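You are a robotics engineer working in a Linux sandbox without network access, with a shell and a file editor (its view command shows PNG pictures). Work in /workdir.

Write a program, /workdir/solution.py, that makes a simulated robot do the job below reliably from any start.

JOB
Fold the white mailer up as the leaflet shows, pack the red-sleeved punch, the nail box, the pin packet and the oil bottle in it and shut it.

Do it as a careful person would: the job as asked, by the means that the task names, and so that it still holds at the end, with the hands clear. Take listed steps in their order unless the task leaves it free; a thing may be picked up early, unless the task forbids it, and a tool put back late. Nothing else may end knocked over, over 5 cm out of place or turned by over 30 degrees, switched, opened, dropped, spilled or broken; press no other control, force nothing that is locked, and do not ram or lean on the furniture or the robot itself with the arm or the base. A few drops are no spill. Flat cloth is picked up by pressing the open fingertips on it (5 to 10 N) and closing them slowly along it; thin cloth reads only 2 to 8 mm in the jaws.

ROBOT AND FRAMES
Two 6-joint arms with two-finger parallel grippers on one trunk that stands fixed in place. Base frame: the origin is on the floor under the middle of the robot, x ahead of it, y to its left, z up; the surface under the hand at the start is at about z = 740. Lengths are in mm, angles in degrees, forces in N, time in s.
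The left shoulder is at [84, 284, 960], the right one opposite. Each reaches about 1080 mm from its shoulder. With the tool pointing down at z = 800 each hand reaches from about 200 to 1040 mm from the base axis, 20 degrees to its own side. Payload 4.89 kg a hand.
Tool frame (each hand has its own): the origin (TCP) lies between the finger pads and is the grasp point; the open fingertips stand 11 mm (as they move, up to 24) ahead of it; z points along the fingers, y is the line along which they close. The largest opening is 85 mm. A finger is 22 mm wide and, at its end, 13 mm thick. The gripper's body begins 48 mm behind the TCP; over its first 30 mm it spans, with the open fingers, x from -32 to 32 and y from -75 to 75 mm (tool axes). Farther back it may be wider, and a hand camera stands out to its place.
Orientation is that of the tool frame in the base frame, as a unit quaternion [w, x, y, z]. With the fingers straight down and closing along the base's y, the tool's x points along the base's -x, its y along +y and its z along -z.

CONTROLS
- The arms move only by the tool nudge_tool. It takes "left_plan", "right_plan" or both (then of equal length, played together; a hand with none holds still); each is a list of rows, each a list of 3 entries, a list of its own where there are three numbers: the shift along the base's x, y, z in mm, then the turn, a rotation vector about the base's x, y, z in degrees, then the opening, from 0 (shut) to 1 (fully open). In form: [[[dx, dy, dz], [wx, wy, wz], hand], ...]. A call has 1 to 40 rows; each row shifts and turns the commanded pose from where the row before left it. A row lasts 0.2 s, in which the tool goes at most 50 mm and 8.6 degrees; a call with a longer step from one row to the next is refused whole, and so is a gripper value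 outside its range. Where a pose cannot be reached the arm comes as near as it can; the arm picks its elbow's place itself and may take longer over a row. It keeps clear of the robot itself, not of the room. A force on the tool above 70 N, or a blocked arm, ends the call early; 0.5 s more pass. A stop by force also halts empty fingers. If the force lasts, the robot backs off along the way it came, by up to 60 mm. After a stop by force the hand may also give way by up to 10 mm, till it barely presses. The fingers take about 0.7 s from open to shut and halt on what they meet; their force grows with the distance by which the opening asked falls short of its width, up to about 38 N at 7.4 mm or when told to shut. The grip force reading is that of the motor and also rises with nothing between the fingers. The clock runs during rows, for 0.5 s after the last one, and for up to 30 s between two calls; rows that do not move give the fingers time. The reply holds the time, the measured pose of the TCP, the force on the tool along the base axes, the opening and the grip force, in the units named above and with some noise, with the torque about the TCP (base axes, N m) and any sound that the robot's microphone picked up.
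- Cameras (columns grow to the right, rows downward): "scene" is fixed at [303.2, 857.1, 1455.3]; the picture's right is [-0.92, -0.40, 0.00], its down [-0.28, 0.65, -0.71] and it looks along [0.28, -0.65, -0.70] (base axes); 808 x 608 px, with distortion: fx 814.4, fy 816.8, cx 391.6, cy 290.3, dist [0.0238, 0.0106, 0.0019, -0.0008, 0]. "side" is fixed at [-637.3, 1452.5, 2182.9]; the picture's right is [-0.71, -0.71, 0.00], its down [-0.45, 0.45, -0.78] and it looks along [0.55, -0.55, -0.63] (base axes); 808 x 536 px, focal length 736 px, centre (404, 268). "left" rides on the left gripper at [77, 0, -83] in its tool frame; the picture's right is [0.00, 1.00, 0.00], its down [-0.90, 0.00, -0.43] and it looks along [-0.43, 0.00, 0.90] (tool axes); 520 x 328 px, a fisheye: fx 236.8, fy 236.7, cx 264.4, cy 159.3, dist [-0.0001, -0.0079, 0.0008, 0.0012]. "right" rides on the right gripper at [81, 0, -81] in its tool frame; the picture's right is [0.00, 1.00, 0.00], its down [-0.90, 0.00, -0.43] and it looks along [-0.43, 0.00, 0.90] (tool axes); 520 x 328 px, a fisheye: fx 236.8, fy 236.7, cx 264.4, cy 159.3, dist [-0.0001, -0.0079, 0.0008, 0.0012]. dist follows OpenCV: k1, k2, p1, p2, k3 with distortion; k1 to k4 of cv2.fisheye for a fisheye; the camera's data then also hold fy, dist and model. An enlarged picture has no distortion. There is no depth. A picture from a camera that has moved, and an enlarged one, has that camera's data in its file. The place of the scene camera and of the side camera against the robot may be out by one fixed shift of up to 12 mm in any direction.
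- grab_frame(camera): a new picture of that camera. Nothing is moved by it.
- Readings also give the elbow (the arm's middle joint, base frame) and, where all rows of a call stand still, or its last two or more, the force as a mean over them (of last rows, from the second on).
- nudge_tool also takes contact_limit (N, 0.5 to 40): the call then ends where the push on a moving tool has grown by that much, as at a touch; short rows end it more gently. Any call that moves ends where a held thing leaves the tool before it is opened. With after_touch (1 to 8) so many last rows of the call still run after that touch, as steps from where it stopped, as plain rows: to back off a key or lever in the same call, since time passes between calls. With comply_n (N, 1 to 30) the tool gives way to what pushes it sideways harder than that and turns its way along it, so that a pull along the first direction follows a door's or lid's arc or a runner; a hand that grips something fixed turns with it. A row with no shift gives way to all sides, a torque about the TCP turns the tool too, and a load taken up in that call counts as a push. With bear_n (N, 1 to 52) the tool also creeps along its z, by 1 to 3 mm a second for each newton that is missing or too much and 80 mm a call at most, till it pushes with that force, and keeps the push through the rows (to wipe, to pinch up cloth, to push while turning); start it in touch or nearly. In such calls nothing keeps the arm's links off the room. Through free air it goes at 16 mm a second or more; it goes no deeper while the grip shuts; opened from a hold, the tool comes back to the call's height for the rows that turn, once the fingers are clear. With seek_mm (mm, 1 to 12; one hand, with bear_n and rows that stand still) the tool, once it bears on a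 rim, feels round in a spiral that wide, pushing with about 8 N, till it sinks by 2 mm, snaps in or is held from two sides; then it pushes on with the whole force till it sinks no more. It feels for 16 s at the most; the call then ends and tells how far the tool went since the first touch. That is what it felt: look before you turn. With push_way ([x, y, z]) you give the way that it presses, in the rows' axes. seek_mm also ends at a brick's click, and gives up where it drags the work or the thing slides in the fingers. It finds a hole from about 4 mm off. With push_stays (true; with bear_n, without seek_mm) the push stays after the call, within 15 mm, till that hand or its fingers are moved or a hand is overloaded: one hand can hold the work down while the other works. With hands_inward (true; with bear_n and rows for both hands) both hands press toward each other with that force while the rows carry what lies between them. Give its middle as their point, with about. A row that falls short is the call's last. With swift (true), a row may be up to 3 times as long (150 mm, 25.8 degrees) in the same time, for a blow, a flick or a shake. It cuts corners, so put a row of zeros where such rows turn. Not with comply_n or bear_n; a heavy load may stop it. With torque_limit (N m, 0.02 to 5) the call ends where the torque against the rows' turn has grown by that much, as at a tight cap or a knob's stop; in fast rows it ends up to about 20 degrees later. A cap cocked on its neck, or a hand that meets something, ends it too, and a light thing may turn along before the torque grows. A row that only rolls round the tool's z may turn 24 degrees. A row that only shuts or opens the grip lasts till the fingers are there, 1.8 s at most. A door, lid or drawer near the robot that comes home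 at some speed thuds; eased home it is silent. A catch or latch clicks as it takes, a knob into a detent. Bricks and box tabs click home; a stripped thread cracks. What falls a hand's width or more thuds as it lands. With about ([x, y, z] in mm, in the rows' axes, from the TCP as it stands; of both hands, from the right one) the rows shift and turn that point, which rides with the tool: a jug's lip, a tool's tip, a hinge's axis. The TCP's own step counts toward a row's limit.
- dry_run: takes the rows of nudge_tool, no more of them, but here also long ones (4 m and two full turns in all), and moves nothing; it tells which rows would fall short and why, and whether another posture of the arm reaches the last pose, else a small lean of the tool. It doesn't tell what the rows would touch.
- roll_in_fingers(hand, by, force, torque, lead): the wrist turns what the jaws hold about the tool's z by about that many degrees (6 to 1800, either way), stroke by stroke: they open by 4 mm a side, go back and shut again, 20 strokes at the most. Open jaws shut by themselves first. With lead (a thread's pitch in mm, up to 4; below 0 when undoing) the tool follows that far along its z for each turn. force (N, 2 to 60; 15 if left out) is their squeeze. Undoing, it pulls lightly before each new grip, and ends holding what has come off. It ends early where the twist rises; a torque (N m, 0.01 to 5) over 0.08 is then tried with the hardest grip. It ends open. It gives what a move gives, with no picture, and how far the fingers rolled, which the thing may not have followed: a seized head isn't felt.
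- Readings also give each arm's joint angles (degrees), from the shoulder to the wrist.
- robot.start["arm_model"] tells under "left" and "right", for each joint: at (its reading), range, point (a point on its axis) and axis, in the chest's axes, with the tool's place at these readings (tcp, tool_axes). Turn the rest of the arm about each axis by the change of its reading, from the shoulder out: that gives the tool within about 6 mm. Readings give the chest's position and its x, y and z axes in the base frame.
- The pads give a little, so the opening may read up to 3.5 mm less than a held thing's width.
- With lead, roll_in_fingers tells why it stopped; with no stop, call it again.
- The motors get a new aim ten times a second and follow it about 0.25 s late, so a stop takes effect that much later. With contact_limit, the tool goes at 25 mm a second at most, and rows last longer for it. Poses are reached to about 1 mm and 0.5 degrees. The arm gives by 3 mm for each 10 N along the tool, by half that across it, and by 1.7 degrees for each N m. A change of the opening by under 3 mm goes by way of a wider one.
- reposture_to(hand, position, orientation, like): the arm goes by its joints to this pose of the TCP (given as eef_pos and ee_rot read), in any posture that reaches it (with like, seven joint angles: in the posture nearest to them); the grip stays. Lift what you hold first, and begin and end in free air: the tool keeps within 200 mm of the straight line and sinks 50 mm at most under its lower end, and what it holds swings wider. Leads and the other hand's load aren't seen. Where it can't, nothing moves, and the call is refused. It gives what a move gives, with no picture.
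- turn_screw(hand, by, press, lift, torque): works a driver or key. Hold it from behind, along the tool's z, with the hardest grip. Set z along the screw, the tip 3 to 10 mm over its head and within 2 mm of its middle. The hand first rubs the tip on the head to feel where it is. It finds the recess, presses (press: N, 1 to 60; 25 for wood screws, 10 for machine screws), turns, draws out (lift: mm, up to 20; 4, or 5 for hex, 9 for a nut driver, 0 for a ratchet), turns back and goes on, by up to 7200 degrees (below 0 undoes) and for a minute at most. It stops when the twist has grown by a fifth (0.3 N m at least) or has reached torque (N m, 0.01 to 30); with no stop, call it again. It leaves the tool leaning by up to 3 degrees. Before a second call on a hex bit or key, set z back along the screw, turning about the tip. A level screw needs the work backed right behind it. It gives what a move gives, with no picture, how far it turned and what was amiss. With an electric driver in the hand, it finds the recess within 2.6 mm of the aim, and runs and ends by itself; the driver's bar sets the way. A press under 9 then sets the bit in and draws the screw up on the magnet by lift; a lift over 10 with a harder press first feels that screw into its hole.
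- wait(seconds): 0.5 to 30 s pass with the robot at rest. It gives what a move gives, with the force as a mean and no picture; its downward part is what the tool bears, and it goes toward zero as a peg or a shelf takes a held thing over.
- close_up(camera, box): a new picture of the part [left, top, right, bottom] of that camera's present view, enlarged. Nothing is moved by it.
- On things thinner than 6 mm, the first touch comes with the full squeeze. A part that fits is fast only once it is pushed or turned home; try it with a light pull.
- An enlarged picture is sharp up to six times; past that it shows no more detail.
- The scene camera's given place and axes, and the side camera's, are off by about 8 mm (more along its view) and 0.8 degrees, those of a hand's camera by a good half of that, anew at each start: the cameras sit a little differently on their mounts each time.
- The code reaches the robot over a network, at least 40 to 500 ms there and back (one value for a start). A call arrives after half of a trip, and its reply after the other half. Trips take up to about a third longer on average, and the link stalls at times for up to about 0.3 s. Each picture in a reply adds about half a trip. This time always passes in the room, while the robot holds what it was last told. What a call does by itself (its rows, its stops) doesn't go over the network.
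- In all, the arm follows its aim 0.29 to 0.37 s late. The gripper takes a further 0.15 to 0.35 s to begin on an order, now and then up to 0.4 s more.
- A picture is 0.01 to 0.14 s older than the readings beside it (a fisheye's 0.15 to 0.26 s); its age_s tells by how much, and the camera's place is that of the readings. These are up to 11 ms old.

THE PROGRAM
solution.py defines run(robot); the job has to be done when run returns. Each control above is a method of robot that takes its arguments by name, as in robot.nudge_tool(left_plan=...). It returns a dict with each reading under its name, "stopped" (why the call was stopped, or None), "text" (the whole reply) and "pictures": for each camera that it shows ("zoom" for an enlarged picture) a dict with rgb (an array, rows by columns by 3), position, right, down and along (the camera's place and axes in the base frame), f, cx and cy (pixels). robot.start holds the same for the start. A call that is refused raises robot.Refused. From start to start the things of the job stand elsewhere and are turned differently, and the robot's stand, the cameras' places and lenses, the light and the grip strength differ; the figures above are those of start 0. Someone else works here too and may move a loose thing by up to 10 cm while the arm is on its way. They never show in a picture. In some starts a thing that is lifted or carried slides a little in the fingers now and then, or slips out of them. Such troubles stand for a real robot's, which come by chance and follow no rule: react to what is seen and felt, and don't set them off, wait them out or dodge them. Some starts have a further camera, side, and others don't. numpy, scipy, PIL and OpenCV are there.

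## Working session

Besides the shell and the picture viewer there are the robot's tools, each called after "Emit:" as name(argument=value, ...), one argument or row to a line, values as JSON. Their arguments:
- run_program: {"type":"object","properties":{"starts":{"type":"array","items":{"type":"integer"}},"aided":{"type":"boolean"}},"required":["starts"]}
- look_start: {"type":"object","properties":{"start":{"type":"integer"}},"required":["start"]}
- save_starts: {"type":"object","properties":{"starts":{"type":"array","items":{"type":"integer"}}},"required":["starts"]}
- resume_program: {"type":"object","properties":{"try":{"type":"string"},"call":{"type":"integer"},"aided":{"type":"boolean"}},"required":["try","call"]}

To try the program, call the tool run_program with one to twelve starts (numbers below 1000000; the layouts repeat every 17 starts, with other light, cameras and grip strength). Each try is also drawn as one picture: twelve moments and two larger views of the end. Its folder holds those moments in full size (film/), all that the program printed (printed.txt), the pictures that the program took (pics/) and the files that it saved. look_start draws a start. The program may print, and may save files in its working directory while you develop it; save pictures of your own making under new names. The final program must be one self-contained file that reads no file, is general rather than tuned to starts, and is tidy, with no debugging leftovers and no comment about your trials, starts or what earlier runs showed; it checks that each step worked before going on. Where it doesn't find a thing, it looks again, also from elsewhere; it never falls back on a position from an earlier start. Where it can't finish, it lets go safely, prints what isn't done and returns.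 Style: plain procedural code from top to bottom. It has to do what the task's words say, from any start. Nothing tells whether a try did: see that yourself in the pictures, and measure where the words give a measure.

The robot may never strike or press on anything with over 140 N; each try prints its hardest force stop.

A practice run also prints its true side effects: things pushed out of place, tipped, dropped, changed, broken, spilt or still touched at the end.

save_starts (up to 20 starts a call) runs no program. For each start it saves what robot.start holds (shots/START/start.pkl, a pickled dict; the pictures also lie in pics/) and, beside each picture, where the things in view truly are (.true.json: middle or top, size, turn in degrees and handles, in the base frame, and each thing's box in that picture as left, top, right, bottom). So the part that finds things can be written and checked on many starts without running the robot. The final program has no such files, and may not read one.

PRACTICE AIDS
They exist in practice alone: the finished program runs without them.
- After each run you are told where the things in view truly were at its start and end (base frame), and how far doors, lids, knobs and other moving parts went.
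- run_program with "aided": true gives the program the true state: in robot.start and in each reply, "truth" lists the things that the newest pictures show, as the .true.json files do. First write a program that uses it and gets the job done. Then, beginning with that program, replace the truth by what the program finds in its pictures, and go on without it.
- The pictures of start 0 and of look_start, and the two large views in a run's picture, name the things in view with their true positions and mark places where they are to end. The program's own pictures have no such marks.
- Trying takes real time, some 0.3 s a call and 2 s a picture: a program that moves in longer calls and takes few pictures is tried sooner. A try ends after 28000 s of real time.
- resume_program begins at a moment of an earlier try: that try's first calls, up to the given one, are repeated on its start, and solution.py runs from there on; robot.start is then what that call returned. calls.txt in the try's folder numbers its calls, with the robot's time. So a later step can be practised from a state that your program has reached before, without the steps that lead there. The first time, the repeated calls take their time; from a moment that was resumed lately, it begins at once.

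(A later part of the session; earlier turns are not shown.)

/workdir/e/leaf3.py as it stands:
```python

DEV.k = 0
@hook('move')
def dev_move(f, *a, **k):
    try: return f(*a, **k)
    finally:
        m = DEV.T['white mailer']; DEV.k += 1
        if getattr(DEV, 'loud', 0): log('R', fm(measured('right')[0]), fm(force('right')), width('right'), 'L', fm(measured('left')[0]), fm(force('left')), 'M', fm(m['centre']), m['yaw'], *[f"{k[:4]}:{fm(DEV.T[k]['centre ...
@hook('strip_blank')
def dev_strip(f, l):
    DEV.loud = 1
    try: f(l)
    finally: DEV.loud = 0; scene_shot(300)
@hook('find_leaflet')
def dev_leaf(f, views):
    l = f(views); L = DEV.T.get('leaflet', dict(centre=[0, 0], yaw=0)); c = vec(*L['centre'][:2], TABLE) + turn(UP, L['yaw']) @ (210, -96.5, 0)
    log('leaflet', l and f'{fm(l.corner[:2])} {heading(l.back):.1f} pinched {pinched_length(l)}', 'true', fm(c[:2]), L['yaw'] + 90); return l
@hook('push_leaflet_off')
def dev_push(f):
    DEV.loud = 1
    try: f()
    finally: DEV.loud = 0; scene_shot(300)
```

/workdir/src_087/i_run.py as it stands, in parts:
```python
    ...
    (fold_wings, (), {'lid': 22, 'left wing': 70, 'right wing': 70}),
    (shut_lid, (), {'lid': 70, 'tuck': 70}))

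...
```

View /workdir/v/s.png

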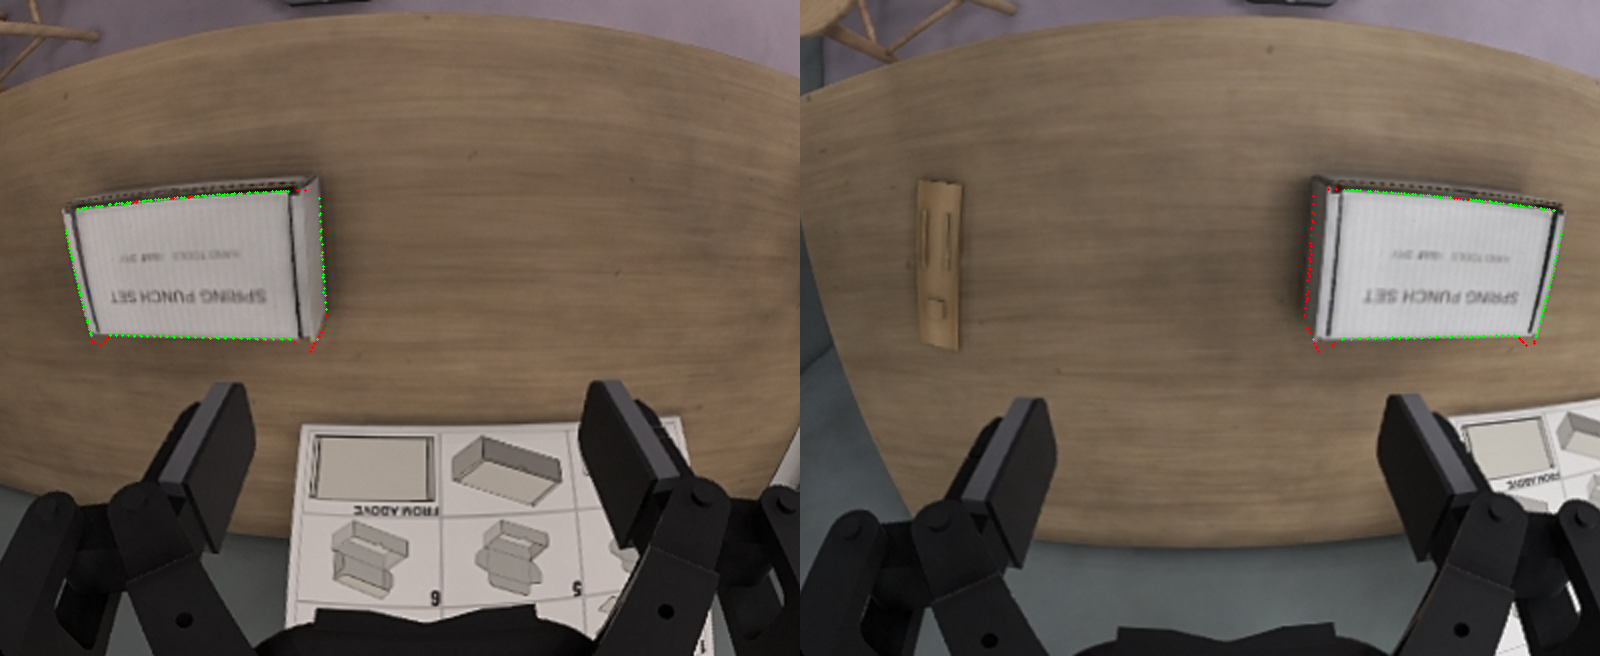

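```bash
cd /workdir; sed -i "s/(shut_lid, (), {'lid': 70, 'tuck': 70})/(shut_lid, (), {'lid': 62, 'tuck': 70})/" src/h_plan.py; ./mk2 src/dev.py e/leaf3.py; cp -r src src_090; cat sm
```

```text
1880 solution.py
#!/bin/bash
# short summary of runs: only unusual lines
cd /workdir; for d in runs/$1*; do echo "== $d"; grep -E "PRINT|\*|NONE|False|Traceback|Error" $d/log.txt | grep -v "heard: click" | grep -v "[0-9]  hardest press" | cut -c1-${2:-170}; grep -c "heard: click" $d/log.txt | tr '\n' ' '; echo "clicks; looks $(grep -c ' look at' $d/log.txt); $(grep ' look at' $d/log.txt | tail -1 | cut -c1-150)"; done
```

Emit:
run_program(
  starts=[51,52,53,54,55,56,57,58,59,60,62,63],
  aided=true,
)

```text
start 51: the program ran to its end; ended at 953 s after 282 calls; force stops 0; side effects: none; picture: runs/090_start51/film.png
truly, at the start (base frame, mm): white mailer middle [538.0, 71.0, 741.0], turned -113.0 degrees; red-sleeved punch middle [611.0, -285.0, 762.0], turned 160.0 degrees; white mailer inside top [542.0, 69.0, 743.0], turned -113.0 degrees; nail box middle [792.0, 189.0, 751.0], turned 33.0 degrees; pin packet middle [483.0, 318.0, 749.0], turned -45.0 degrees; oil bottle middle [539.0, 434.0, 749.0], turned -44.0 degrees; white mailer right back ear middle [568.0, -84.0, 741.0], turned to 0.0 degrees (shut 90.0, open 0.0); white mailer right inner wall middle [458.0, -119.0, 741.0], turned to 0.0 degrees (shut 90.0, open 0.0); white mailer right wall top middle [471.0, -88.0, 741.0], turned to 0.0 degrees (shut 90.0, open 0.0); white mailer right outer wall middle [484.0, -57.0, 741.0], turned to -0.0 degrees (shut 90.0, open 0.0); white mailer right lid wing middle [656.0, -109.0, 741.0], turned to 0.0 degrees (shut 90.0, open 0.0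); leaflet middle [796.0, 475.0, 873.0], turned -84.0 degrees; punch rest middle [610.0, -286.0, 745.0], turned 160.0 degrees; white mailer left inner wall middle [618.0, 261.0, 741.0], turned to 0.0 degrees (shut 90.0, open 0.0); white mailer right front ear middle [406.0, -16.0, 741.0], turned to -0.0 degrees (shut 90.0, open 0.0); white mailer back wall middle [621.0, 36.0, 741.0], turned to -0.0 degrees (shut 90.0, open 0.0)
truly, at the end (base frame, mm): white mailer middle [595.0, 26.0, 741.0], turned -91.0 degrees; white mailer inside top [599.0, 26.0, 743.0], turned -91.0 degrees; nail box middle [615.0, 90.0, 754.0], turned -2.0 degrees; pin packet middle [614.0, 40.0, 752.0], turned -4.0 degrees; oil bottle middle [610.0, -15.0, 752.0], turned 1.0 degrees; white mailer right wall top middle [593.0, -79.0, 803.0], turned to 89.5 degrees (shut 90.0, open 0.0); white mailer left wall top middle [597.0, 131.0, 803.0], turned to 87.3 degrees (shut 90.0, open 0.0); white mailer left front ear middle [562.0, 132.0, 773.0], turned to 89.5 degrees (shut 90.0, open 0.0); white mailer right front ear middle [558.0, -79.0, 773.0], turned to 89.5 degrees (shut 90.0, open 0.0); white mailer right lid wing middle [594.0, -72.0, 778.0], turned to 89.0 degrees (shut 90.0, open 0.0); white mailer left lid wing middle [597.0, 123.0, 778.0], turned to 89.0 degrees (shut 90.0, open 0.0); white mailer right outer wall middle [593.0, -83.0, 772.0], turned to 89.5 degrees (shut 90.0, open 0.0); white mailer left outer wall middle [597.0, 134.0, 772.0], turned to 89.5 degrees (shut 90.0, open 0.0); white mailer right inner wall middle [594.0, -75.0, 773.0], turned to 89.8 degrees (shut 90.0, open 0.0); white mailer left inner wall middle [597.0, 127.0, 773.0], turned to 92.0 degrees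 (shut 90.0, open 0.0); white mailer right back ear middle [626.0, -80.0, 770.0], turned to 89.5 degrees (shut 90.0, open 0.0)
truly, parts that move: white mailer right back ear turns from 90 (shut) to 0 (open) degrees: 0 at the start, 0 to 0 on the way, 0 at the end; white mailer right inner wall turns from 90 (shut) to 0 (open) degrees: 0 at the start, 0 to 0 on the way, -0 at the end; white mailer right wall top turns from 90 (shut) to 0 (open) degrees: 0 at the start, 0 to 0 on the way, -0 at the end; white mailer right outer wall turns from 90 (shut) to 0 (open) degrees: -0 at the start, -0 to -0 on the way, 0 at the end; white mailer right lid wing turns from 90 (shut) to 0 (open) degrees: 0 at the start, 0 to 0 on the way, 0 at the end; white mailer left inner wall turns from 90 (shut) to 0 (open) degrees: 0 at the start, 0 to 0 on the way, 0 at the end; white mailer right front ear turns from 90 (shut) to 0 (open) degrees: -0 at the start, -0 to -0 on the way, 0 at the end; white mailer back wall turns from 90 (shut) to 0 (open) degrees: -0 at the start, -0 to -0 on the way, 0 at the end
The mailer is folded, packed and shut.

start 52: the program ran to its end; ended at 904 s after 311 calls; force stops 0; side effects: none; picture: runs/090_start52/film.png
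truly, at the start (base frame, mm): white mailer middle [601.0, 92.0, 746.0], turned -121.0 degrees; red-sleeved punch middle [618.0, -274.0, 762.0], turned -29.0 degrees; white mailer inside top [604.0, 90.0, 748.0], turned -121.0 degrees; nail box middle [431.0, 204.0, 751.0], turned 145.0 degrees; pin packet middle [575.0, 490.0, 749.0], turned -137.0 degrees; oil bottle middle [489.0, 351.0, 749.0], turned 92.0 degrees; white mailer right back ear middle [609.0, -66.0, 750.0], turned to -0.0 degrees (shut 90.0, open 0.0); white mailer right inner wall middle [495.0, -85.0, 745.0], turned to 0.2 degrees (shut 90.0, open 0.0); white mailer right wall top middle [512.0, -57.0, 746.0], turned to 0.1 degrees (shut 90.0, open 0.0); white mailer right outer wall middle [530.0, -28.0, 746.0], turned to -0.6 degrees (shut 90.0, open 0.0); white mailer right lid wing middle [692.0, -103.0, 750.0], turned to -0.0 degrees (shut 90.0, open 0.0); white mailer right front ear middle [458.0, 24.0, 742.0], turned to 0.5 degrees (shut 90.0, open 0.0); punch rest middle [619.0, -273.0, 745.0], turned -29.0 degrees; white mailer back wall middle [678.0, 46.0, 750.0], turned to -2.7 degrees (shut 90.0, open 0.0); white mailer lid middle [753.0, 0.0, 750.0], turned to -1.8 degrees (shut 90.0, open 0.0); leaflet middle [776.0, 512.0, 873.0], turned -91.0 degrees
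truly, at the end (base frame, mm): white mailer middle [593.0, 31.0, 741.0], turned -92.0 degrees; red-sleeved punch middle [561.0, 34.0, 759.0], turned 84.0 degrees; white mailer inside top [597.0, 31.0, 743.0], turned -92.0 degrees; nail box middle [614.0, 98.0, 754.0], turned 178.0 degrees; pin packet middle [614.0, 45.0, 752.0], turned 178.0 degrees; oil bottle middle [607.0, -10.0, 752.0], turned 179.0 degrees; white mailer left wall top middle [597.0, 136.0, 803.0], turned to 87.4 degrees (shut 90.0, open 0.0); white mailer right wall top middle [589.0, -74.0, 803.0], turned to 88.0 degrees (shut 90.0, open 0.0); white mailer left front ear middle [561.0, 137.0, 773.0], turned to 89.5 degrees (shut 90.0, open 0.0); white mailer left lid wing middle [597.0, 128.0, 778.0], turned to 89.0 degrees (shut 90.0, open 0.0); white mailer right front ear middle [554.0, -73.0, 773.0], turned to 89.5 degrees (shut 90.0, open 0.0); white mailer right lid wing middle [590.0, -67.0, 778.0], turned to 89.0 degrees (shut 90.0, open 0.0); white mailer left outer wall middle [597.0, 139.0, 772.0], turned to 89.5 degrees (shut 90.0, open 0.0); white mailer right outer wall middle [589.0, -78.0, 772.0], turned to 89.5 degrees (shut 90.0, open 0.0); white mailer left inner wall middle [597.0, 132.0, 773.0], turned to 91.9 degrees (shut 90.0, open 0.0); white mailer right inner wall middle [589.0, -71.0, 773.0], turned to 91.3 degrees (shut 90.0, open 0.0)
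truly, parts that move: white mailer right back ear turns from 90 (shut) to 0 (open) degrees: -0 at the start, -0 to -0 on the way, -0 at the end; white mailer right inner wall turns from 90 (shut) to 0 (open) degrees: 0.2 at the start, 0.2 to 0.2 on the way, 0.2 at the end; white mailer right wall top turns from 90 (shut) to 0 (open) degrees: 0.1 at the start, 0.1 to 0.1 on the way, 0.1 at the end; white mailer right outer wall turns from 90 (shut) to 0 (open) degrees: -0.6 at the start, -0.6 to -0.6 on the way, -0.6 at the end; white mailer right lid wing turns from 90 (shut) to 0 (open) degrees: -0 at the start, -0 to -0 on the way, -0 at the end; white mailer right front ear turns from 90 (shut) to 0 (open) degrees: 0.5 at the start, 0.5 to 0.5 on the way, 0.5 at the end; white mailer back wall turns from 90 (shut) to 0 (open) degrees: -2.7 at the start, -2.7 to -2.7 on the way, -2.7 at the end; white mailer lid turns from 90 (shut) to 0 (open) degrees: -1.8 at the start, -1.8 to -1.8 on the way, -1.8 at the end
The mailer is folded, packed and shut.

start 53: the program ran to its end; ended at 926 s after 282 calls; force stops 0; side effects: none; picture: runs/090_start53/film.png
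truly, at the start (base frame, mm): white mailer middle [568.0, -81.0, 741.0], turned -38.0 degrees; red-sleeved punch middle [537.0, -304.0, 762.0], turned -52.0 degrees; white mailer inside top [571.0, -78.0, 743.0], turned -38.0 degrees; nail box middle [597.0, 319.0, 751.0], turned 25.0 degrees; pin packet middle [578.0, 204.0, 749.0], turned -97.0 degrees; oil bottle middle [486.0, 246.0, 749.0], turned -30.0 degrees; leaflet middle [817.0, 471.0, 873.0], turned -88.0 degrees; white mailer right front ear middle [618.0, -231.0, 741.0], turned to -0.0 degrees (shut 90.0, open 0.0); white mailer right outer wall middle [678.0, -166.0, 741.0], turned to -0.0 degrees (shut 90.0, open 0.0); white mailer right wall top middle [705.0, -187.0, 741.0], turned to 0.0 degrees (shut 90.0, open 0.0); white mailer right inner wall middle [731.0, -208.0, 741.0], turned to 0.0 degrees (shut 90.0, open 0.0); punch rest middle [538.0, -304.0, 745.0], turned -52.0 degrees; white mailer front wall middle [514.0, -151.0, 741.0], turned to 0.0 degrees (shut 90.0, open 0.0); white mailer right back ear middle [726.0, -92.0, 741.0], turned to 0.0 degrees (shut 90.0, open 0.0); white mailer back wall middle [624.0, -10.0, 741.0], turned to -0.0 degrees (shut 90.0, open 0.0); white mailer right lid wing middle [772.0, -14.0, 741.0], turned to 0.0 degrees (shut 90.0, open 0.0)
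truly, at the end (base frame, mm): white mailer middle [595.0, 31.0, 741.0], turned -91.0 degrees; red-sleeved punch middle [558.0, 33.0, 759.0], turned 87.0 degrees; white mailer inside top [599.0, 31.0, 743.0], turned -91.0 degrees; nail box middle [612.0, 96.0, 754.0], turned -1.0 degrees; pin packet middle [616.0, 37.0, 752.0], turned -1.0 degrees; oil bottle middle [610.0, -13.0, 752.0], turned -6.0 degrees; white mailer left wall top middle [596.0, 136.0, 803.0], turned to 79.2 degrees (shut 90.0, open 0.0); white mailer right wall top middle [593.0, -75.0, 803.0], turned to 84.6 degrees (shut 90.0, open 0.0); white mailer left front ear middle [561.0, 136.0, 773.0], turned to 89.5 degrees (shut 90.0, open 0.0); white mailer right front ear middle [557.0, -74.0, 773.0], turned to 89.5 degrees (shut 90.0, open 0.0); white mailer left lid wing middle [597.0, 128.0, 778.0], turned to 89.0 degrees (shut 90.0, open 0.0); white mailer right lid wing middle [593.0, -67.0, 778.0], turned to 89.0 degrees (shut 90.0, open 0.0); white mailer left outer wall middle [596.0, 139.0, 772.0], turned to 89.6 degrees (shut 90.0, open 0.0); white mailer left inner wall middle [596.0, 132.0, 774.0], turned to 100.0 degrees (shut 90.0, open 0.0); white mailer right outer wall middle [593.0, -78.0, 772.0], turned to 89.6 degrees (shut 90.0, open 0.0); white mailer right inner wall middle [593.0, -71.0, 773.0], turned to 94.7 degrees (shut 90.0, open 0.0)
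truly, parts that move: white mailer right front ear turns from 90 (shut) to 0 (open) degrees: -0 at the start, -0 to -0 on the way, -0 at the end; white mailer right outer wall turns from 90 (shut) to 0 (open) degrees: -0 at the start, -0 to -0 on the way, -0 at the end; white mailer right wall top turns from 90 (shut) to 0 (open) degrees: 0 at the start, 0 to 0 on the way, 0 at the end; white mailer right inner wall turns from 90 (shut) to 0 (open) degrees: 0 at the start, 0 to 0 on the way, 0 at the end; white mailer front wall turns from 90 (shut) to 0 (open) degrees: 0 at the start, 0 to 0 on the way, 0 at the end; white mailer right back ear turns from 90 (shut) to 0 (open) degrees: 0 at the start, 0 to 0 on the way, 0 at the end; white mailer back wall turns from 90 (shut) to 0 (open) degrees: -0 at the start, -0 to -0 on the way, 0 at the end; white mailer right lid wing turns from 90 (shut) to 0 (open) degrees: 0 at the start, 0 to 0 on the way, 0 at the end
The mailer is folded, packed and shut.

start 54: the program ran to its end; ended at 826 s after 273 calls; force stops 0; side effects: none; picture: runs/090_start54/film.png
truly, at the start (base frame, mm): white mailer middle [609.0, -106.0, 741.0], turned 57.0 degrees; red-sleeved punch middle [500.0, -408.0, 762.0], turned 121.0 degrees; white mailer inside top [606.0, -104.0, 743.0], turned 57.0 degrees; nail box middle [612.0, 369.0, 751.0], turned -141.0 degrees; pin packet middle [507.0, 263.0, 749.0], turned -53.0 degrees; oil bottle middle [622.0, 265.0, 749.0], turned -92.0 degrees; white mailer left front ear middle [612.0, -264.0, 741.0], turned to -0.0 degrees (shut 90.0, open 0.0); white mailer front wall middle [684.0, -154.0, 741.0], turned to 0.0 degrees (shut 90.0, open 0.0); white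 mailer left outer wall middle [534.0, -223.0, 741.0], turned to -0.0 degrees (shut 90.0, open 0.0); white mailer left wall top middle [516.0, -251.0, 741.0], turned to 0.0 degrees (shut 90.0, open 0.0); white mailer left inner wall middle [498.0, -279.0, 741.0], turned to 0.0 degrees (shut 90.0, open 0.0); white mailer right front ear middle [754.0, -43.0, 741.0], turned to -0.0 degrees (shut 90.0, open 0.0); white mailer left back ear middle [464.0, -168.0, 741.0], turned to 0.0 degrees (shut 90.0, open 0.0); punch rest middle [499.0, -409.0, 745.0], turned 121.0 degrees; white mailer back wall middle [534.0, -57.0, 741.0], turned to -0.0 degrees (shut 90.0, open 0.0); leaflet middle [855.0, 369.0, 873.0], turned -82.0 degrees
truly, at the end (base frame, mm): white mailer middle [593.0, 35.0, 741.0], turned -92.0 degrees; red-sleeved punch middle [557.0, 28.0, 759.0], turned -90.0 degrees; white mailer inside top [597.0, 35.0, 743.0], turned -92.0 degrees; nail box middle [612.0, 98.0, 754.0], turned 178.0 degrees; pin packet middle [617.0, 40.0, 752.0], turned -4.0 degrees; oil bottle middle [609.0, -7.0, 752.0], turned -1.0 degrees; white mailer left wall top middle [597.0, 140.0, 803.0], turned to 79.7 degrees (shut 90.0, open 0.0); white mailer right wall top middle [589.0, -70.0, 803.0], turned to 87.2 degrees (shut 90.0, open 0.0); white mailer left front ear middle [561.0, 141.0, 773.0], turned to 89.5 degrees (shut 90.0, open 0.0); white mailer left lid wing middle [597.0, 132.0, 778.0], turned to 89.0 degrees (shut 90.0, open 0.0); white mailer right front ear middle [553.0, -69.0, 773.0], turned to 89.5 degrees (shut 90.0, open 0.0); white mailer right lid wing middle [589.0, -63.0, 778.0], turned to 89.0 degrees (shut 90.0, open 0.0); white mailer left outer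 wall middle [597.0, 143.0, 772.0], turned to 89.6 degrees (shut 90.0, open 0.0); white mailer right outer wall middle [589.0, -74.0, 772.0], turned to 89.5 degrees (shut 90.0, open 0.0); white mailer left inner wall middle [597.0, 136.0, 774.0], turned to 99.6 degrees (shut 90.0, open 0.0); white mailer right inner wall middle [589.0, -67.0, 773.0], turned to 92.1 degrees (shut 90.0, open 0.0)
truly, parts that move: white mailer left front ear turns from 90 (shut) to 0 (open) degrees: -0 at the start, -0 to -0 on the way, -0 at the end; white mailer front wall turns from 90 (shut) to 0 (open) degrees: 0 at the start, 0 to 0 on the way, 0 at the end; white mailer left outer wall turns from 90 (shut) to 0 (open) degrees: -0 at the start, -0 to -0 on the way, 0 at the end; white mailer left wall top turns from 90 (shut) to 0 (open) degrees: 0 at the start, 0 to 0 on the way, -0 at the end; white mailer left inner wall turns from 90 (shut) to 0 (open) degrees: 0 at the start, 0 to 0 on the way, -0 at the end; white mailer right front ear turns from 90 (shut) to 0 (open) degrees: -0 at the start, -0 to -0 on the way, -0 at the end; white mailer left back ear turns from 90 (shut) to 0 (open) degrees: 0 at the start, 0 to 0 on the way, 0 at the end; white mailer back wall turns from 90 (shut) to 0 (open) degrees: -0 at the start, -0 to -0 on the way, 0 at the end
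shift_thing: the left hand missed the pin packet
The mailer is folded, packed and shut.

start 55: the program ran to its end; ended at 846 s after 274 calls; force stops 0; side effects: none; picture: runs/090_start55/film.png
truly, at the start (base frame, mm): white mailer middle [575.0, -139.0, 741.0], turned -85.0 degrees; red-sleeved punch middle [576.0, -459.0, 762.0], turned -48.0 degrees; white mailer inside top [579.0, -139.0, 743.0], turned -85.0 degrees; nail box middle [560.0, 331.0, 751.0], turned -100.0 degrees; pin packet middle [723.0, 122.0, 749.0], turned 125.0 degrees; oil bottle middle [718.0, 273.0, 749.0], turned 101.0 degrees; white mailer right inner wall middle [591.0, -345.0, 741.0], turned to 0.0 degrees (shut 90.0, open 0.0); white mailer right wall top middle [589.0, -311.0, 741.0], turned to 0.0 degrees (shut 90.0, open 0.0); white mailer right back ear middle [673.0, -263.0, 741.0], turned to 0.0 degrees (shut 90.0, open 0.0); white mailer right outer wall middle [586.0, -278.0, 741.0], turned to -0.0 degrees (shut 90.0, open 0.0); punch rest middle [577.0, -458.0, 745.0], turned -48.0 degrees; white mailer right lid wing middle [762.0, -244.0, 741.0], turned to 0.0 degrees (shut 90.0, open 0.0); leaflet middle [887.0, 364.0, 873.0], turned -89.0 degrees; white mailer right front ear middle [498.0, -277.0, 741.0], turned to -0.0 degrees (shut 90.0, open 0.0); white mailer left inner wall middle [559.0, 66.0, 741.0], turned to 0.0 degrees (shut 90.0, open 0.0); white mailer back wall middle [665.0, -132.0, 741.0], turned to -0.0 degrees (shut 90.0, open 0.0)
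truly, at the end (base frame, mm): white mailer middle [597.0, 18.0, 741.0], turned -91.0 degrees; white mailer inside top [601.0, 17.0, 743.0], turned -91.0 degrees; nail box middle [618.0, 84.0, 754.0], turned 179.0 degrees; pin packet middle [617.0, 33.0, 752.0], turned 178.0 degrees; oil bottle middle [612.0, -25.0, 752.0], turned 179.0 degrees; white mailer left wall top middle [599.0, 123.0, 803.0], turned to 87.5 degrees (shut 90.0, open 0.0); white mailer right wall top middle [595.0, -88.0, 803.0], turned to 87.6 degrees (shut 90.0, open 0.0); white mailer left front ear middle [564.0, 123.0, 773.0], turned to 89.5 degrees (shut 90.0, open 0.0); white mailer left lid wing middle [600.0, 115.0, 778.0], turned to 89.0 degrees (shut 90.0, open 0.0); white mailer left outer wall middle [600.0, 126.0, 772.0], turned to 89.5 degrees (shut 90.0, open 0.0); white mailer left inner wall middle [599.0, 119.0, 773.0], turned to 91.9 degrees (shut 90.0, open 0.0); white mailer right front ear middle [559.0, -87.0, 773.0], turned to 89.5 degrees (shut 90.0, open 0.0); white mailer right lid wing middle [595.0, -80.0, 778.0], turned to 89.0 degrees (shut 90.0, open 0.0); white mailer right outer wall middle [595.0, -91.0, 772.0], turned to 89.5 degrees (shut 90.0, open 0.0); white mailer right inner wall middle [595.0, -84.0, 773.0], turned to 91.7 degrees (shut 90.0, open 0.0); white mailer left back ear middle [632.0, 122.0, 770.0], turned to 89.5 degrees (shut 90.0, open 0.0)
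truly, parts that move: white mailer right inner wall turns from 90 (shut) to 0 (open) degrees: 0 at the start, 0 to 0 on the way, -0 at the end; white mailer right wall top turns from 90 (shut) to 0 (open) degrees: 0 at the start, 0 to 0 on the way, 0 at the end; white mailer right back ear turns from 90 (shut) to 0 (open) degrees: 0 at the start, 0 to 0 on the way, 0 at the end; white mailer right outer wall turns from 90 (shut) to 0 (open) degrees: -0 at the start, -0 to -0 on the way, 0 at the end; white mailer right lid wing turns from 90 (shut) to 0 (open) degrees: 0 at the start, 0 to 0 on the way, 0 at the end; white mailer right front ear turns from 90 (shut) to 0 (open) degrees: -0 at the start, -0 to -0 on the way, 0 at the end; white mailer left inner wall turns from 90 (shut) to 0 (open) degrees: 0 at the start, 0 to 0 on the way, 0 at the end; white mailer back wall turns from 90 (shut) to 0 (open) degrees: -0 at the start, -0 to -0 on the way, 0 at the end
The mailer is folded, packed and shut.

start 56: the program ran to its end; ended at 880 s after 265 calls; force stops 0; side effects: none; picture: runs/090_start56/film.png
truly, at the start (base frame, mm): white mailer middle [765.0, -58.0, 741.0], turned 18.0 degrees; red-sleeved punch middle [647.0, -373.0, 762.0], turned -21.0 degrees; white mailer inside top [764.0, -54.0, 743.0], turned 18.0 degrees; nail box middle [509.0, 237.0, 751.0], turned 95.0 degrees; pin packet middle [745.0, 347.0, 749.0], turned -129.0 degrees; oil bottle middle [661.0, 384.0, 749.0], turned 90.0 degrees; white mailer tuck flap middle [682.0, 190.0, 741.0], turned to -0.0 degrees (shut 90.0, open 0.0); white mailer left front ear middle [668.0, -183.0, 741.0], turned to -0.0 degrees (shut 90.0, open 0.0); white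 mailer left wall top middle [601.0, -113.0, 741.0], turned to 0.0 degrees (shut 90.0, open 0.0); white mailer left outer wall middle [633.0, -102.0, 741.0], turned to -0.0 degrees (shut 90.0, open 0.0); white mailer left inner wall middle [569.0, -123.0, 741.0], turned to 0.0 degrees (shut 90.0, open 0.0); white mailer lid middle [709.0, 110.0, 741.0], turned to -0.0 degrees (shut 90.0, open 0.0); punch rest middle [648.0, -372.0, 745.0], turned -21.0 degrees; white mailer left lid wing middle [595.0, 73.0, 741.0], turned to 0.0 degrees (shut 90.0, open 0.0); white mailer front wall middle [793.0, -143.0, 741.0], turned to 0.0 degrees (shut 90.0, open 0.0); white mailer right lid wing middle [822.0, 149.0, 741.0], turned to 0.0 degrees (shut 90.0, open 0.0)
truly, at the end (base frame, mm): white mailer middle [594.0, 34.0, 741.0], turned -91.0 degrees; red-sleeved punch middle [558.0, 35.0, 759.0], turned 89.0 degrees; white mailer inside top [598.0, 34.0, 743.0], turned -91.0 degrees; nail box middle [613.0, 99.0, 754.0], turned 179.0 degrees; pin packet middle [618.0, 39.0, 752.0], turned 179.0 degrees; oil bottle middle [613.0, -8.0, 752.0], turned -1.0 degrees; white mailer left wall top middle [595.0, 139.0, 803.0], turned to 88.7 degrees (shut 90.0, open 0.0); white mailer right wall top middle [592.0, -71.0, 803.0], turned to 83.9 degrees (shut 90.0, open 0.0); white mailer left front ear middle [560.0, 140.0, 773.0], turned to 89.5 degrees (shut 90.0, open 0.0); white mailer left lid wing middle [595.0, 132.0, 778.0], turned to 89.0 degrees (shut 90.0, open 0.0); white mailer left outer wall middle [595.0, 143.0, 772.0], turned to 89.5 degrees (shut 90.0, open 0.0); white mailer right front ear middle [556.0, -70.0, 773.0], turned to 89.5 degrees (shut 90.0,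 open 0.0); white mailer right lid wing middle [592.0, -63.0, 778.0], turned to 89.0 degrees (shut 90.0, open 0.0); white mailer left inner wall middle [595.0, 136.0, 773.0], turned to 90.7 degrees (shut 90.0, open 0.0); white mailer right outer wall middle [592.0, -74.0, 772.0], turned to 89.6 degrees (shut 90.0, open 0.0); white mailer right inner wall middle [592.0, -67.0, 773.0], turned to 95.4 degrees (shut 90.0, open 0.0)
truly, parts that move: white mailer tuck flap turns from 90 (shut) to 0 (open) degrees: -0 at the start, -0 to -0 on the way, -0 at the end; white mailer left front ear turns from 90 (shut) to 0 (open) degrees: -0 at the start, -0 to -0 on the way, -0 at the end; white mailer left wall top turns from 90 (shut) to 0 (open) degrees: 0 at the start, 0 to 0 on the way, 0 at the end; white mailer left outer wall turns from 90 (shut) to 0 (open) degrees: -0 at the start, -0 to -0 on the way, -0 at the end; white mailer left inner wall turns from 90 (shut) to 0 (open) degrees: 0 at the start, 0 to 0 on the way, 0 at the end; white mailer lid turns from 90 (shut) to 0 (open) degrees: -0 at the start, -0 to -0 on the way, -0 at the end; white mailer left lid wing turns from 90 (shut) to 0 (open) degrees: 0 at the start, 0 to 0 on the way, 0 at the end; white mailer front wall turns from 90 (shut) to 0 (open) degrees: 0 at the start, 0 to 0 on the way, 0 at the end
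The mailer is folded, packed and shut.

start 57: the program ran to its end; ended at 792 s after 266 calls; force stops 0; side effects: none; picture: runs/090_start57/film.png
truly, at the start (base frame, mm): white mailer middle [721.0, 20.0, 741.0], turned 53.0 degrees; red-sleeved punch middle [632.0, -284.0, 762.0], turned -137.0 degrees; white mailer inside top [718.0, 23.0, 743.0], turned 53.0 degrees; nail box middle [631.0, 357.0, 751.0], turned -156.0 degrees; pin packet middle [772.0, 376.0, 749.0], turned 119.0 degrees; oil bottle middle [528.0, 281.0, 749.0], turned -168.0 degrees; white mailer left inner wall middle [598.0, -145.0, 741.0], turned to 0.0 degrees (shut 90.0, open 0.0); white mailer left wall top middle [618.0, -118.0, 741.0], turned to 0.0 degrees (shut 90.0, open 0.0); white mailer left back ear middle [572.0, -32.0, 741.0], turned to 0.0 degrees (shut 90.0, open 0.0); white mailer left outer wall middle [638.0, -91.0, 741.0], turned to -0.0 degrees (shut 90.0, open 0.0); white mailer left lid wing middle [507.0, 32.0, 741.0], turned to 0.0 degrees (shut 90.0, open 0.0); white mailer left front ear middle [713.0, -138.0, 741.0], turned to -0.0 degrees (shut 90.0, open 0.0); punch rest middle [633.0, -285.0, 745.0], turned -137.0 degrees; white mailer back wall middle [650.0, 74.0, 741.0], turned to -0.0 degrees (shut 90.0, open 0.0); white mailer right lid wing middle [650.0, 223.0, 741.0], turned to 0.0 degrees (shut 90.0, open 0.0); white mailer lid middle [579.0, 127.0, 741.0], turned to -0.0 degrees (shut 90.0, open 0.0)
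truly, at the end (base frame, mm): white mailer middle [593.0, 29.0, 741.0], turned -92.0 degrees; red-sleeved punch middle [553.0, 24.0, 758.0], turned -92.0 degrees; white mailer inside top [597.0, 29.0, 743.0], turned -92.0 degrees; nail box middle [610.0, 94.0, 754.0], turned 177.0 degrees; pin packet middle [614.0, 43.0, 752.0], turned 178.0 degrees; oil bottle middle [609.0, -13.0, 752.0], turned 179.0 degrees; white mailer left wall top middle [597.0, 134.0, 803.0], turned to 87.2 degrees (shut 90.0, open 0.0); white mailer right wall top middle [589.0, -76.0, 802.0], turned to 93.8 degrees (shut 90.0, open 0.0); white mailer left front ear middle [562.0, 135.0, 773.0], turned to 89.5 degrees (shut 90.0, open 0.0); white mailer left lid wing middle [597.0, 126.0, 778.0], turned to 89.0 degrees (shut 90.0, open 0.0); white mailer left outer wall middle [597.0, 137.0, 772.0], turned to 89.5 degrees (shut 90.0, open 0.0); white mailer left inner wall middle [597.0, 130.0, 773.0], turned to 92.2 degrees (shut 90.0, open 0.0); white mailer right lid wing middle [589.0, -68.0, 778.0], turned to 89.0 degrees (shut 90.0, open 0.0); white mailer right front ear middle [553.0, -75.0, 773.0], turned to 89.5 degrees (shut 90.0, open 0.0); white mailer right outer wall middle [588.0, -80.0, 772.0], turned to 89.6 degrees (shut 90.0, open 0.0); white mailer right inner wall middle [589.0, -72.0, 772.0], turned to 85.5 degrees (shut 90.0, open 0.0)
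truly, parts that move: white mailer left inner wall turns from 90 (shut) to 0 (open) degrees: 0 at the start, 0 to 0 on the way, -0 at the end; white mailer left wall top turns from 90 (shut) to 0 (open) degrees: 0 at the start, 0 to 0 on the way, -0 at the end; white mailer left back ear turns from 90 (shut) to 0 (open) degrees: 0 at the start, 0 to 0 on the way, 0 at the end; white mailer left outer wall turns from 90 (shut) to 0 (open) degrees: -0 at the start, -0 to -0 on the way, 0 at the end; white mailer left lid wing turns from 90 (shut) to 0 (open) degrees: 0 at the start, 0 to 0 on the way, 0 at the end; white mailer left front ear turns from 90 (shut) to 0 (open) degrees: -0 at the start, -0 to -0 on the way, 0 at the end; white mailer back wall turns from 90 (shut) to 0 (open) degrees: -0 at the start, -0 to -0 on the way, 0 at the end; white mailer right lid wing turns from 90 (shut) to 0 (open) degrees: 0 at the start, 0 to 0 on the way, 0 at the end
The mailer is folded, packed and shut.

start 58: the program ran to its end; ended at 1010 s after 334 calls; force stops 0; side effects: none; picture: runs/090_start58/film.png
truly, at the start (base frame, mm): white mailer middle [715.0, -137.0, 750.0], turned -27.0 degrees; red-sleeved punch middle [681.0, -410.0, 762.0], turned -45.0 degrees; white mailer inside top [717.0, -133.0, 751.0], turned -27.0 degrees; nail box middle [522.0, 158.0, 751.0], turned 0.0 degrees; pin packet middle [633.0, 157.0, 749.0], turned -138.0 degrees; oil bottle middle [448.0, 82.0, 749.0], turned 87.0 degrees; white mailer left front ear middle [559.0, -157.0, 742.0], turned to 2.8 degrees (shut 90.0, open 0.0); white mailer front wall middle [675.0, -217.0, 750.0], turned to 0.0 degrees (shut 90.0, open 0.0); white mailer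 left lid wing middle [689.0, 76.0, 742.0], turned to 3.5 degrees (shut 90.0, open 0.0); white mailer left back ear middle [638.0, 1.0, 742.0], turned to 3.1 degrees (shut 90.0, open 0.0); white mailer left outer wall middle [592.0, -74.0, 742.0], turned to 3.3 degrees (shut 90.0, open 0.0); white mailer left wall top middle [561.0, -59.0, 742.0], turned to 0.4 degrees (shut 90.0, open 0.0); white mailer left inner wall middle [532.0, -44.0, 742.0], turned to 0.3 degrees (shut 90.0, open 0.0); punch rest middle [682.0, -409.0, 745.0], turned -45.0 degrees; white mailer right front ear middle [793.0, -275.0, 758.0], turned to -0.0 degrees (shut 90.0, open 0.0); white mailer lid middle [796.0, 22.0, 749.0], turned to -0.3 degrees (shut 90.0, open 0.0)
truly, at the end (base frame, mm): white mailer middle [591.0, 29.0, 741.0], turned -91.0 degrees; red-sleeved punch middle [554.0, 32.0, 759.0], turned 89.0 degrees; white mailer inside top [595.0, 29.0, 743.0], turned -91.0 degrees; nail box middle [606.0, 95.0, 754.0], turned -1.0 degrees; pin packet middle [613.0, 43.0, 752.0], turned 175.0 degrees; oil bottle middle [607.0, -11.0, 752.0], turned -1.0 degrees; white mailer left wall top middle [593.0, 135.0, 803.0], turned to 88.8 degrees (shut 90.0, open 0.0); white mailer right wall top middle [589.0, -76.0, 803.0], turned to 89.8 degrees (shut 90.0, open 0.0); white mailer left front ear middle [558.0, 135.0, 773.0], turned to 89.5 degrees (shut 90.0, open 0.0); white mailer left lid wing middle [593.0, 127.0, 778.0], turned to 89.0 degrees (shut 90.0, open 0.0); white mailer left outer wall middle [593.0, 138.0, 772.0], turned to 89.5 degrees (shut 90.0, open 0.0); white mailer right front ear middle [554.0, -75.0, 773.0], turned to 89.5 degrees (shut 90.0, open 0.0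); white mailer right lid wing middle [590.0, -68.0, 778.0], turned to 89.0 degrees (shut 90.0, open 0.0); white mailer left inner wall middle [593.0, 131.0, 773.0], turned to 90.5 degrees (shut 90.0, open 0.0); white mailer right outer wall middle [589.0, -79.0, 772.0], turned to 89.5 degrees (shut 90.0, open 0.0); white mailer right inner wall middle [590.0, -72.0, 773.0], turned to 89.5 degrees (shut 90.0, open 0.0)
truly, parts that move: white mailer left front ear turns from 90 (shut) to 0 (open) degrees: 2.8 at the start, 2.8 to 2.8 on the way, 2.8 at the end; white mailer front wall turns from 90 (shut) to 0 (open) degrees: 0 at the start, 0 to 0 on the way, 0 at the end; white mailer left lid wing turns from 90 (shut) to 0 (open) degrees: 3.5 at the start, 3.5 to 3.5 on the way, 3.5 at the end; white mailer left back ear turns from 90 (shut) to 0 (open) degrees: 3.1 at the start, 3.1 to 3.1 on the way, 3.1 at the end; white mailer left outer wall turns from 90 (shut) to 0 (open) degrees: 3.3 at the start, 3.3 to 3.3 on the way, 3.3 at the end; white mailer left wall top turns from 90 (shut) to 0 (open) degrees: 0.4 at the start, 0.4 to 0.4 on the way, 0.4 at the end; white mailer left inner wall turns from 90 (shut) to 0 (open) degrees: 0.3 at the start, 0.3 to 0.3 on the way, 0.3 at the end; white mailer right front ear turns from 90 (shut) to 0 (open) degrees: -0 at the start, -0 to -0 on the way, -0 at the end
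shift_thing: the left hand lost its hold
The mailer is folded, packed and shut.

start 59: the program ran to its end; ended at 1001 s after 349 calls; force stops 0; side effects: none; picture: runs/090_start59/film.png
truly, at the start (base frame, mm): white mailer middle [770.0, -105.0, 742.0], turned -43.0 degrees; red-sleeved punch middle [691.0, -367.0, 762.0], turned -76.0 degrees; white mailer inside top [773.0, -102.0, 743.0], turned -43.0 degrees; nail box middle [575.0, 331.0, 751.0], turned 53.0 degrees; pin packet middle [575.0, 185.0, 749.0], turned 125.0 degrees; oil bottle middle [680.0, 143.0, 749.0], turned -89.0 degrees; punch rest middle [692.0, -367.0, 745.0], turned -76.0 degrees; white mailer right front ear middle [805.0, -259.0, 742.0], turned to 0.0 degrees (shut 90.0, open 0.0); white mailer front wall middle [709.0, -170.0, 742.0], turned to 0.0 degrees (shut 90.0, open 0.0); white mailer left lid wing middle [806.0, 107.0, 744.0], turned to 0.0 degrees (shut 90.0, open 0.0); white mailer right outer wall middle [871.0, -200.0, 742.0], turned to 0.0 degrees (shut 90.0, open 0.0); white mailer left back ear middle [735.0, 49.0, 743.0], turned to 0.0 degrees (shut 90.0, open 0.0); white mailer left inner wall middle [620.0, 37.0, 742.0], turned to -0.0 degrees (shut 90.0, open 0.0); white mailer right wall top middle [896.0, -224.0, 742.0], turned to -0.0 degrees (shut 90.0, open 0.0); leaflet middle [961.0, 353.0, 873.0], turned -90.0 degrees; white mailer right inner wall middle [920.0, -246.0, 742.0], turned to -0.0 degrees (shut 90.0, open 0.0)
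truly, at the end (base frame, mm): white mailer middle [597.0, -11.0, 741.0], turned -90.0 degrees; red-sleeved punch middle [558.0, -5.0, 758.0], turned 90.0 degrees; white mailer inside top [601.0, -12.0, 743.0], turned -90.0 degrees; nail box middle [610.0, 54.0, 754.0], turned -1.0 degrees; pin packet middle [614.0, 3.0, 752.0], turned 178.0 degrees; oil bottle middle [612.0, -52.0, 752.0], turned -1.0 degrees; white mailer left wall top middle [598.0, 94.0, 803.0], turned to 87.5 degrees (shut 90.0, open 0.0); white mailer right wall top middle [596.0, -117.0, 803.0], turned to 89.2 degrees (shut 90.0, open 0.0); white mailer left front ear middle [563.0, 94.0, 773.0], turned to 89.5 degrees (shut 90.0, open 0.0); white mailer left lid wing middle [598.0, 86.0, 778.0], turned to 89.0 degrees (shut 90.0, open 0.0); white mailer right front ear middle [561.0, -116.0, 773.0], turned to 89.5 degrees (shut 90.0, open 0.0); white mailer right lid wing middle [596.0, -109.0, 778.0], turned to 89.0 degrees (shut 90.0, open 0.0); white mailer left outer wall middle [598.0, 97.0, 772.0], turned to 89.5 degrees (shut 90.0, open 0.0); white mailer right outer wall middle [596.0, -120.0, 772.0], turned to 89.5 degrees (shut 90.0, open 0.0); white mailer left inner wall middle [598.0, 90.0, 773.0], turned to 91.8 degrees (shut 90.0, open 0.0); white mailer right inner wall middle [596.0, -113.0, 773.0], turned to 90.2 degrees (shut 90.0, open 0.0)
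truly, parts that move: white mailer right front ear turns from 90 (shut) to 0 (open) degrees: 0 at the start, 0 to 0 on the way, 0 at the end; white mailer front wall turns from 90 (shut) to 0 (open) degrees: 0 at the start, 0 to 0 on the way, 0 at the end; white mailer left lid wing turns from 90 (shut) to 0 (open) degrees: 0 at the start, 0 to 0 on the way, 0 at the end; white mailer right outer wall turns from 90 (shut) to 0 (open) degrees: 0 at the start, 0 to 0 on the way, 0 at the end; white mailer left back ear turns from 90 (shut) to 0 (open) degrees: 0 at the start, 0 to 0 on the way, 0 at the end; white mailer left inner wall turns from 90 (shut) to 0 (open) degrees: -0 at the start, -0 to -0 on the way, -0 at the end; white mailer right wall top turns from 90 (shut) to 0 (open) degrees: -0 at the start, -0 to -0 on the way, -0 at the end; white mailer right inner wall turns from 90 (shut) to 0 (open) degrees: -0 at the start, -0 to -0 on the way, -0 at the end
shift_thing: the left hand missed the nail box
fetch: the left hand lost its hold
fetch: the left hand lost its hold
The mailer is folded, packed and shut.

start 60: the program ran to its end; ended at 850 s after 278 calls; force stops 0; side effects: none; picture: runs/090_start60/film.png
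truly, at the start (base frame, mm): white mailer middle [771.0, -9.0, 741.0], turned 92.0 degrees; red-sleeved punch middle [738.0, -389.0, 762.0], turned 136.0 degrees; white mailer inside top [767.0, -9.0, 743.0], turned 92.0 degrees; nail box middle [563.0, 348.0, 751.0], turned 82.0 degrees; pin packet middle [558.0, 196.0, 749.0], turned -115.0 degrees; oil bottle middle [663.0, 365.0, 749.0], turned -120.0 degrees; white mailer left lid wing middle [597.0, -135.0, 741.0], turned to 0.0 degrees (shut 90.0, open 0.0); white mailer tuck flap middle [509.0, -18.0, 741.0], turned to -0.0 degrees (shut 90.0, open 0.0); white mailer lid middle [593.0, -15.0, 741.0], turned to -0.0 degrees (shut 90.0, open 0.0); white mailer left back ear middle [687.0, -143.0, 741.0], turned to 0.0 degrees (shut 90.0, open 0.0); white mailer back wall middle [681.0, -12.0, 741.0], turned to -0.0 degrees (shut 90.0, open 0.0); white mailer left outer wall middle [776.0, -148.0, 741.0], turned to -0.0 degrees (shut 90.0, open 0.0); white mailer left wall top middle [777.0, -182.0, 741.0], turned to 0.0 degrees (shut 90.0, open 0.0); white mailer left inner wall middle [778.0, -215.0, 741.0], turned to 0.0 degrees (shut 90.0, open 0.0); white mailer right lid wing middle [588.0, 104.0, 741.0], turned to 0.0 degrees (shut 90.0, open 0.0); white mailer right inner wall middle [763.0, 197.0, 741.0], turned to 0.0 degrees (shut 90.0, open 0.0)
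truly, at the end (base frame, mm): white mailer middle [590.0, -21.0, 741.0], turned -90.0 degrees; red-sleeved punch middle [552.0, -29.0, 759.0], turned -90.0 degrees; white mailer inside top [594.0, -21.0, 743.0], turned -90.0 degrees; nail box middle [607.0, 43.0, 754.0], turned 0.0 degrees; oil bottle middle [606.0, -63.0, 752.0], turned -179.0 degrees; white mailer left wall top middle [589.0, 84.0, 802.0], turned to 93.3 degrees (shut 90.0, open 0.0); white mailer right wall top middle [590.0, -126.0, 802.0], turned to 93.8 degrees (shut 90.0, open 0.0); white mailer left front ear middle [554.0, 84.0, 773.0], turned to 89.5 degrees (shut 90.0, open 0.0); white mailer left lid wing middle [590.0, 76.0, 778.0], turned to 89.0 degrees (shut 90.0, open 0.0); white mailer right front ear middle [555.0, -127.0, 773.0], turned to 89.5 degrees (shut 90.0, open 0.0); white mailer left outer wall middle [589.0, 87.0, 772.0], turned to 89.6 degrees (shut 90.0, open 0.0); white mailer right lid wing middle [591.0, -119.0, 778.0], turned to 89.0 degrees (shut 90.0, open 0.0); white mailer right outer wall middle [590.0, -130.0, 772.0], turned to 89.6 degrees (shut 90.0, open 0.0); white mailer left inner wall middle [589.0, 80.0, 772.0], turned to 86.0 degrees (shut 90.0, open 0.0); white mailer right inner wall middle [590.0, -123.0, 772.0], turned to 85.5 degrees (shut 90.0, open 0.0); white mailer left back ear middle [621.0, 84.0, 770.0], turned to 89.5 degrees (shut 90.0, open 0.0)
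truly, parts that move: white mailer left lid wing turns from 90 (shut) to 0 (open) degrees: 0 at the start, 0 to 0 on the way, 0 at the end; white mailer tuck flap turns from 90 (shut) to 0 (open) degrees: -0 at the start, -0 to -0 on the way, -0 at the end; white mailer lid turns from 90 (shut) to 0 (open) degrees: -0 at the start, -0 to -0 on the way, -0 at the end; white mailer left back ear turns from 90 (shut) to 0 (open) degrees: 0 at the start, 0 to 0 on the way, 0 at the end; white mailer back wall turns from 90 (shut) to 0 (open) degrees: -0 at the start, -0 to -0 on the way, 0 at the end; white mailer left outer wall turns from 90 (shut) to 0 (open) degrees: -0 at the start, -0 to -0 on the way, 0 at the end; white mailer left wall top turns from 90 (shut) to 0 (open) degrees: 0 at the start, 0 to 0 on the way, -0 at the end; white mailer left inner wall turns from 90 (shut) to 0 (open) degrees: 0 at the start, 0 to 0 on the way, -0 at the end
shift_thing: the left hand missed the pin packet
The mailer is folded, packed and shut.

start 62: the program ran to its end; ended at 909 s after 296 calls; force stops 0; side effects: none; picture: runs/090_start62/film.png
truly, at the start (base frame, mm): white mailer middle [475.0, -44.0, 741.0], turned -97.0 degrees; red-sleeved punch middle [605.0, -391.0, 762.0], turned -13.0 degrees; white mailer inside top [479.0, -44.0, 743.0], turned -97.0 degrees; nail box middle [427.0, 222.0, 751.0], turned -10.0 degrees; pin packet middle [646.0, 170.0, 749.0], turned -161.0 degrees; oil bottle middle [475.0, 308.0, 749.0], turned 102.0 degrees; white mailer right back ear middle [546.0, -185.0, 741.0], turned to 0.0 degrees (shut 90.0, open 0.0); white mailer right outer wall middle [458.0, -182.0, 741.0], turned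 to -0.0 degrees (shut 90.0, open 0.0); white mailer right wall top middle [454.0, -215.0, 741.0], turned to 0.0 degrees (shut 90.0, open 0.0); white mailer right inner wall middle [450.0, -248.0, 741.0], turned to 0.0 degrees (shut 90.0, open 0.0); white mailer right lid wing middle [637.0, -184.0, 741.0], turned to 0.0 degrees (shut 90.0, open 0.0); white mailer back wall middle [564.0, -55.0, 741.0], turned to -0.0 degrees (shut 90.0, open 0.0); white mailer right front ear middle [371.0, -163.0, 742.0], turned to -0.0 degrees (shut 90.0, open 0.0); white mailer lid middle [651.0, -65.0, 741.0], turned to -0.0 degrees (shut 90.0, open 0.0); punch rest middle [605.0, -390.0, 745.0], turned -13.0 degrees; white mailer front wall middle [386.0, -33.0, 741.0], turned to -0.0 degrees (shut 90.0, open 0.0)
truly, at the end (base frame, mm): white mailer middle [591.0, 28.0, 741.0], turned -91.0 degrees; red-sleeved punch middle [552.0, 29.0, 758.0], turned 89.0 degrees; white mailer inside top [595.0, 28.0, 743.0], turned -91.0 degrees; nail box middle [608.0, 95.0, 754.0], turned 179.0 degrees; pin packet middle [613.0, 44.0, 752.0], turned 175.0 degrees; oil bottle middle [605.0, -12.0, 752.0], turned 0.0 degrees; white mailer left wall top middle [593.0, 134.0, 802.0], turned to 93.7 degrees (shut 90.0, open 0.0); white mailer right wall top middle [590.0, -77.0, 802.0], turned to 94.8 degrees (shut 90.0, open 0.0); white mailer left front ear middle [557.0, 134.0, 773.0], turned to 89.5 degrees (shut 90.0, open 0.0); white mailer left lid wing middle [593.0, 126.0, 778.0], turned to 89.0 degrees (shut 90.0, open 0.0); white mailer left outer wall middle [593.0, 137.0, 772.0], turned to 89.6 degrees (shut 90.0, open 0.0); white mailer right front ear middle [555.0, -76.0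, 773.0], turned to 89.5 degrees (shut 90.0, open 0.0); white mailer right lid wing middle [590.0, -69.0, 778.0], turned to 88.0 degrees (shut 90.0, open 0.0); white mailer left inner wall middle [593.0, 130.0, 772.0], turned to 85.6 degrees (shut 90.0, open 0.0); white mailer right outer wall middle [590.0, -80.0, 772.0], turned to 89.6 degrees (shut 90.0, open 0.0); white mailer right inner wall middle [590.0, -73.0, 772.0], turned to 85.4 degrees (shut 90.0, open 0.0)
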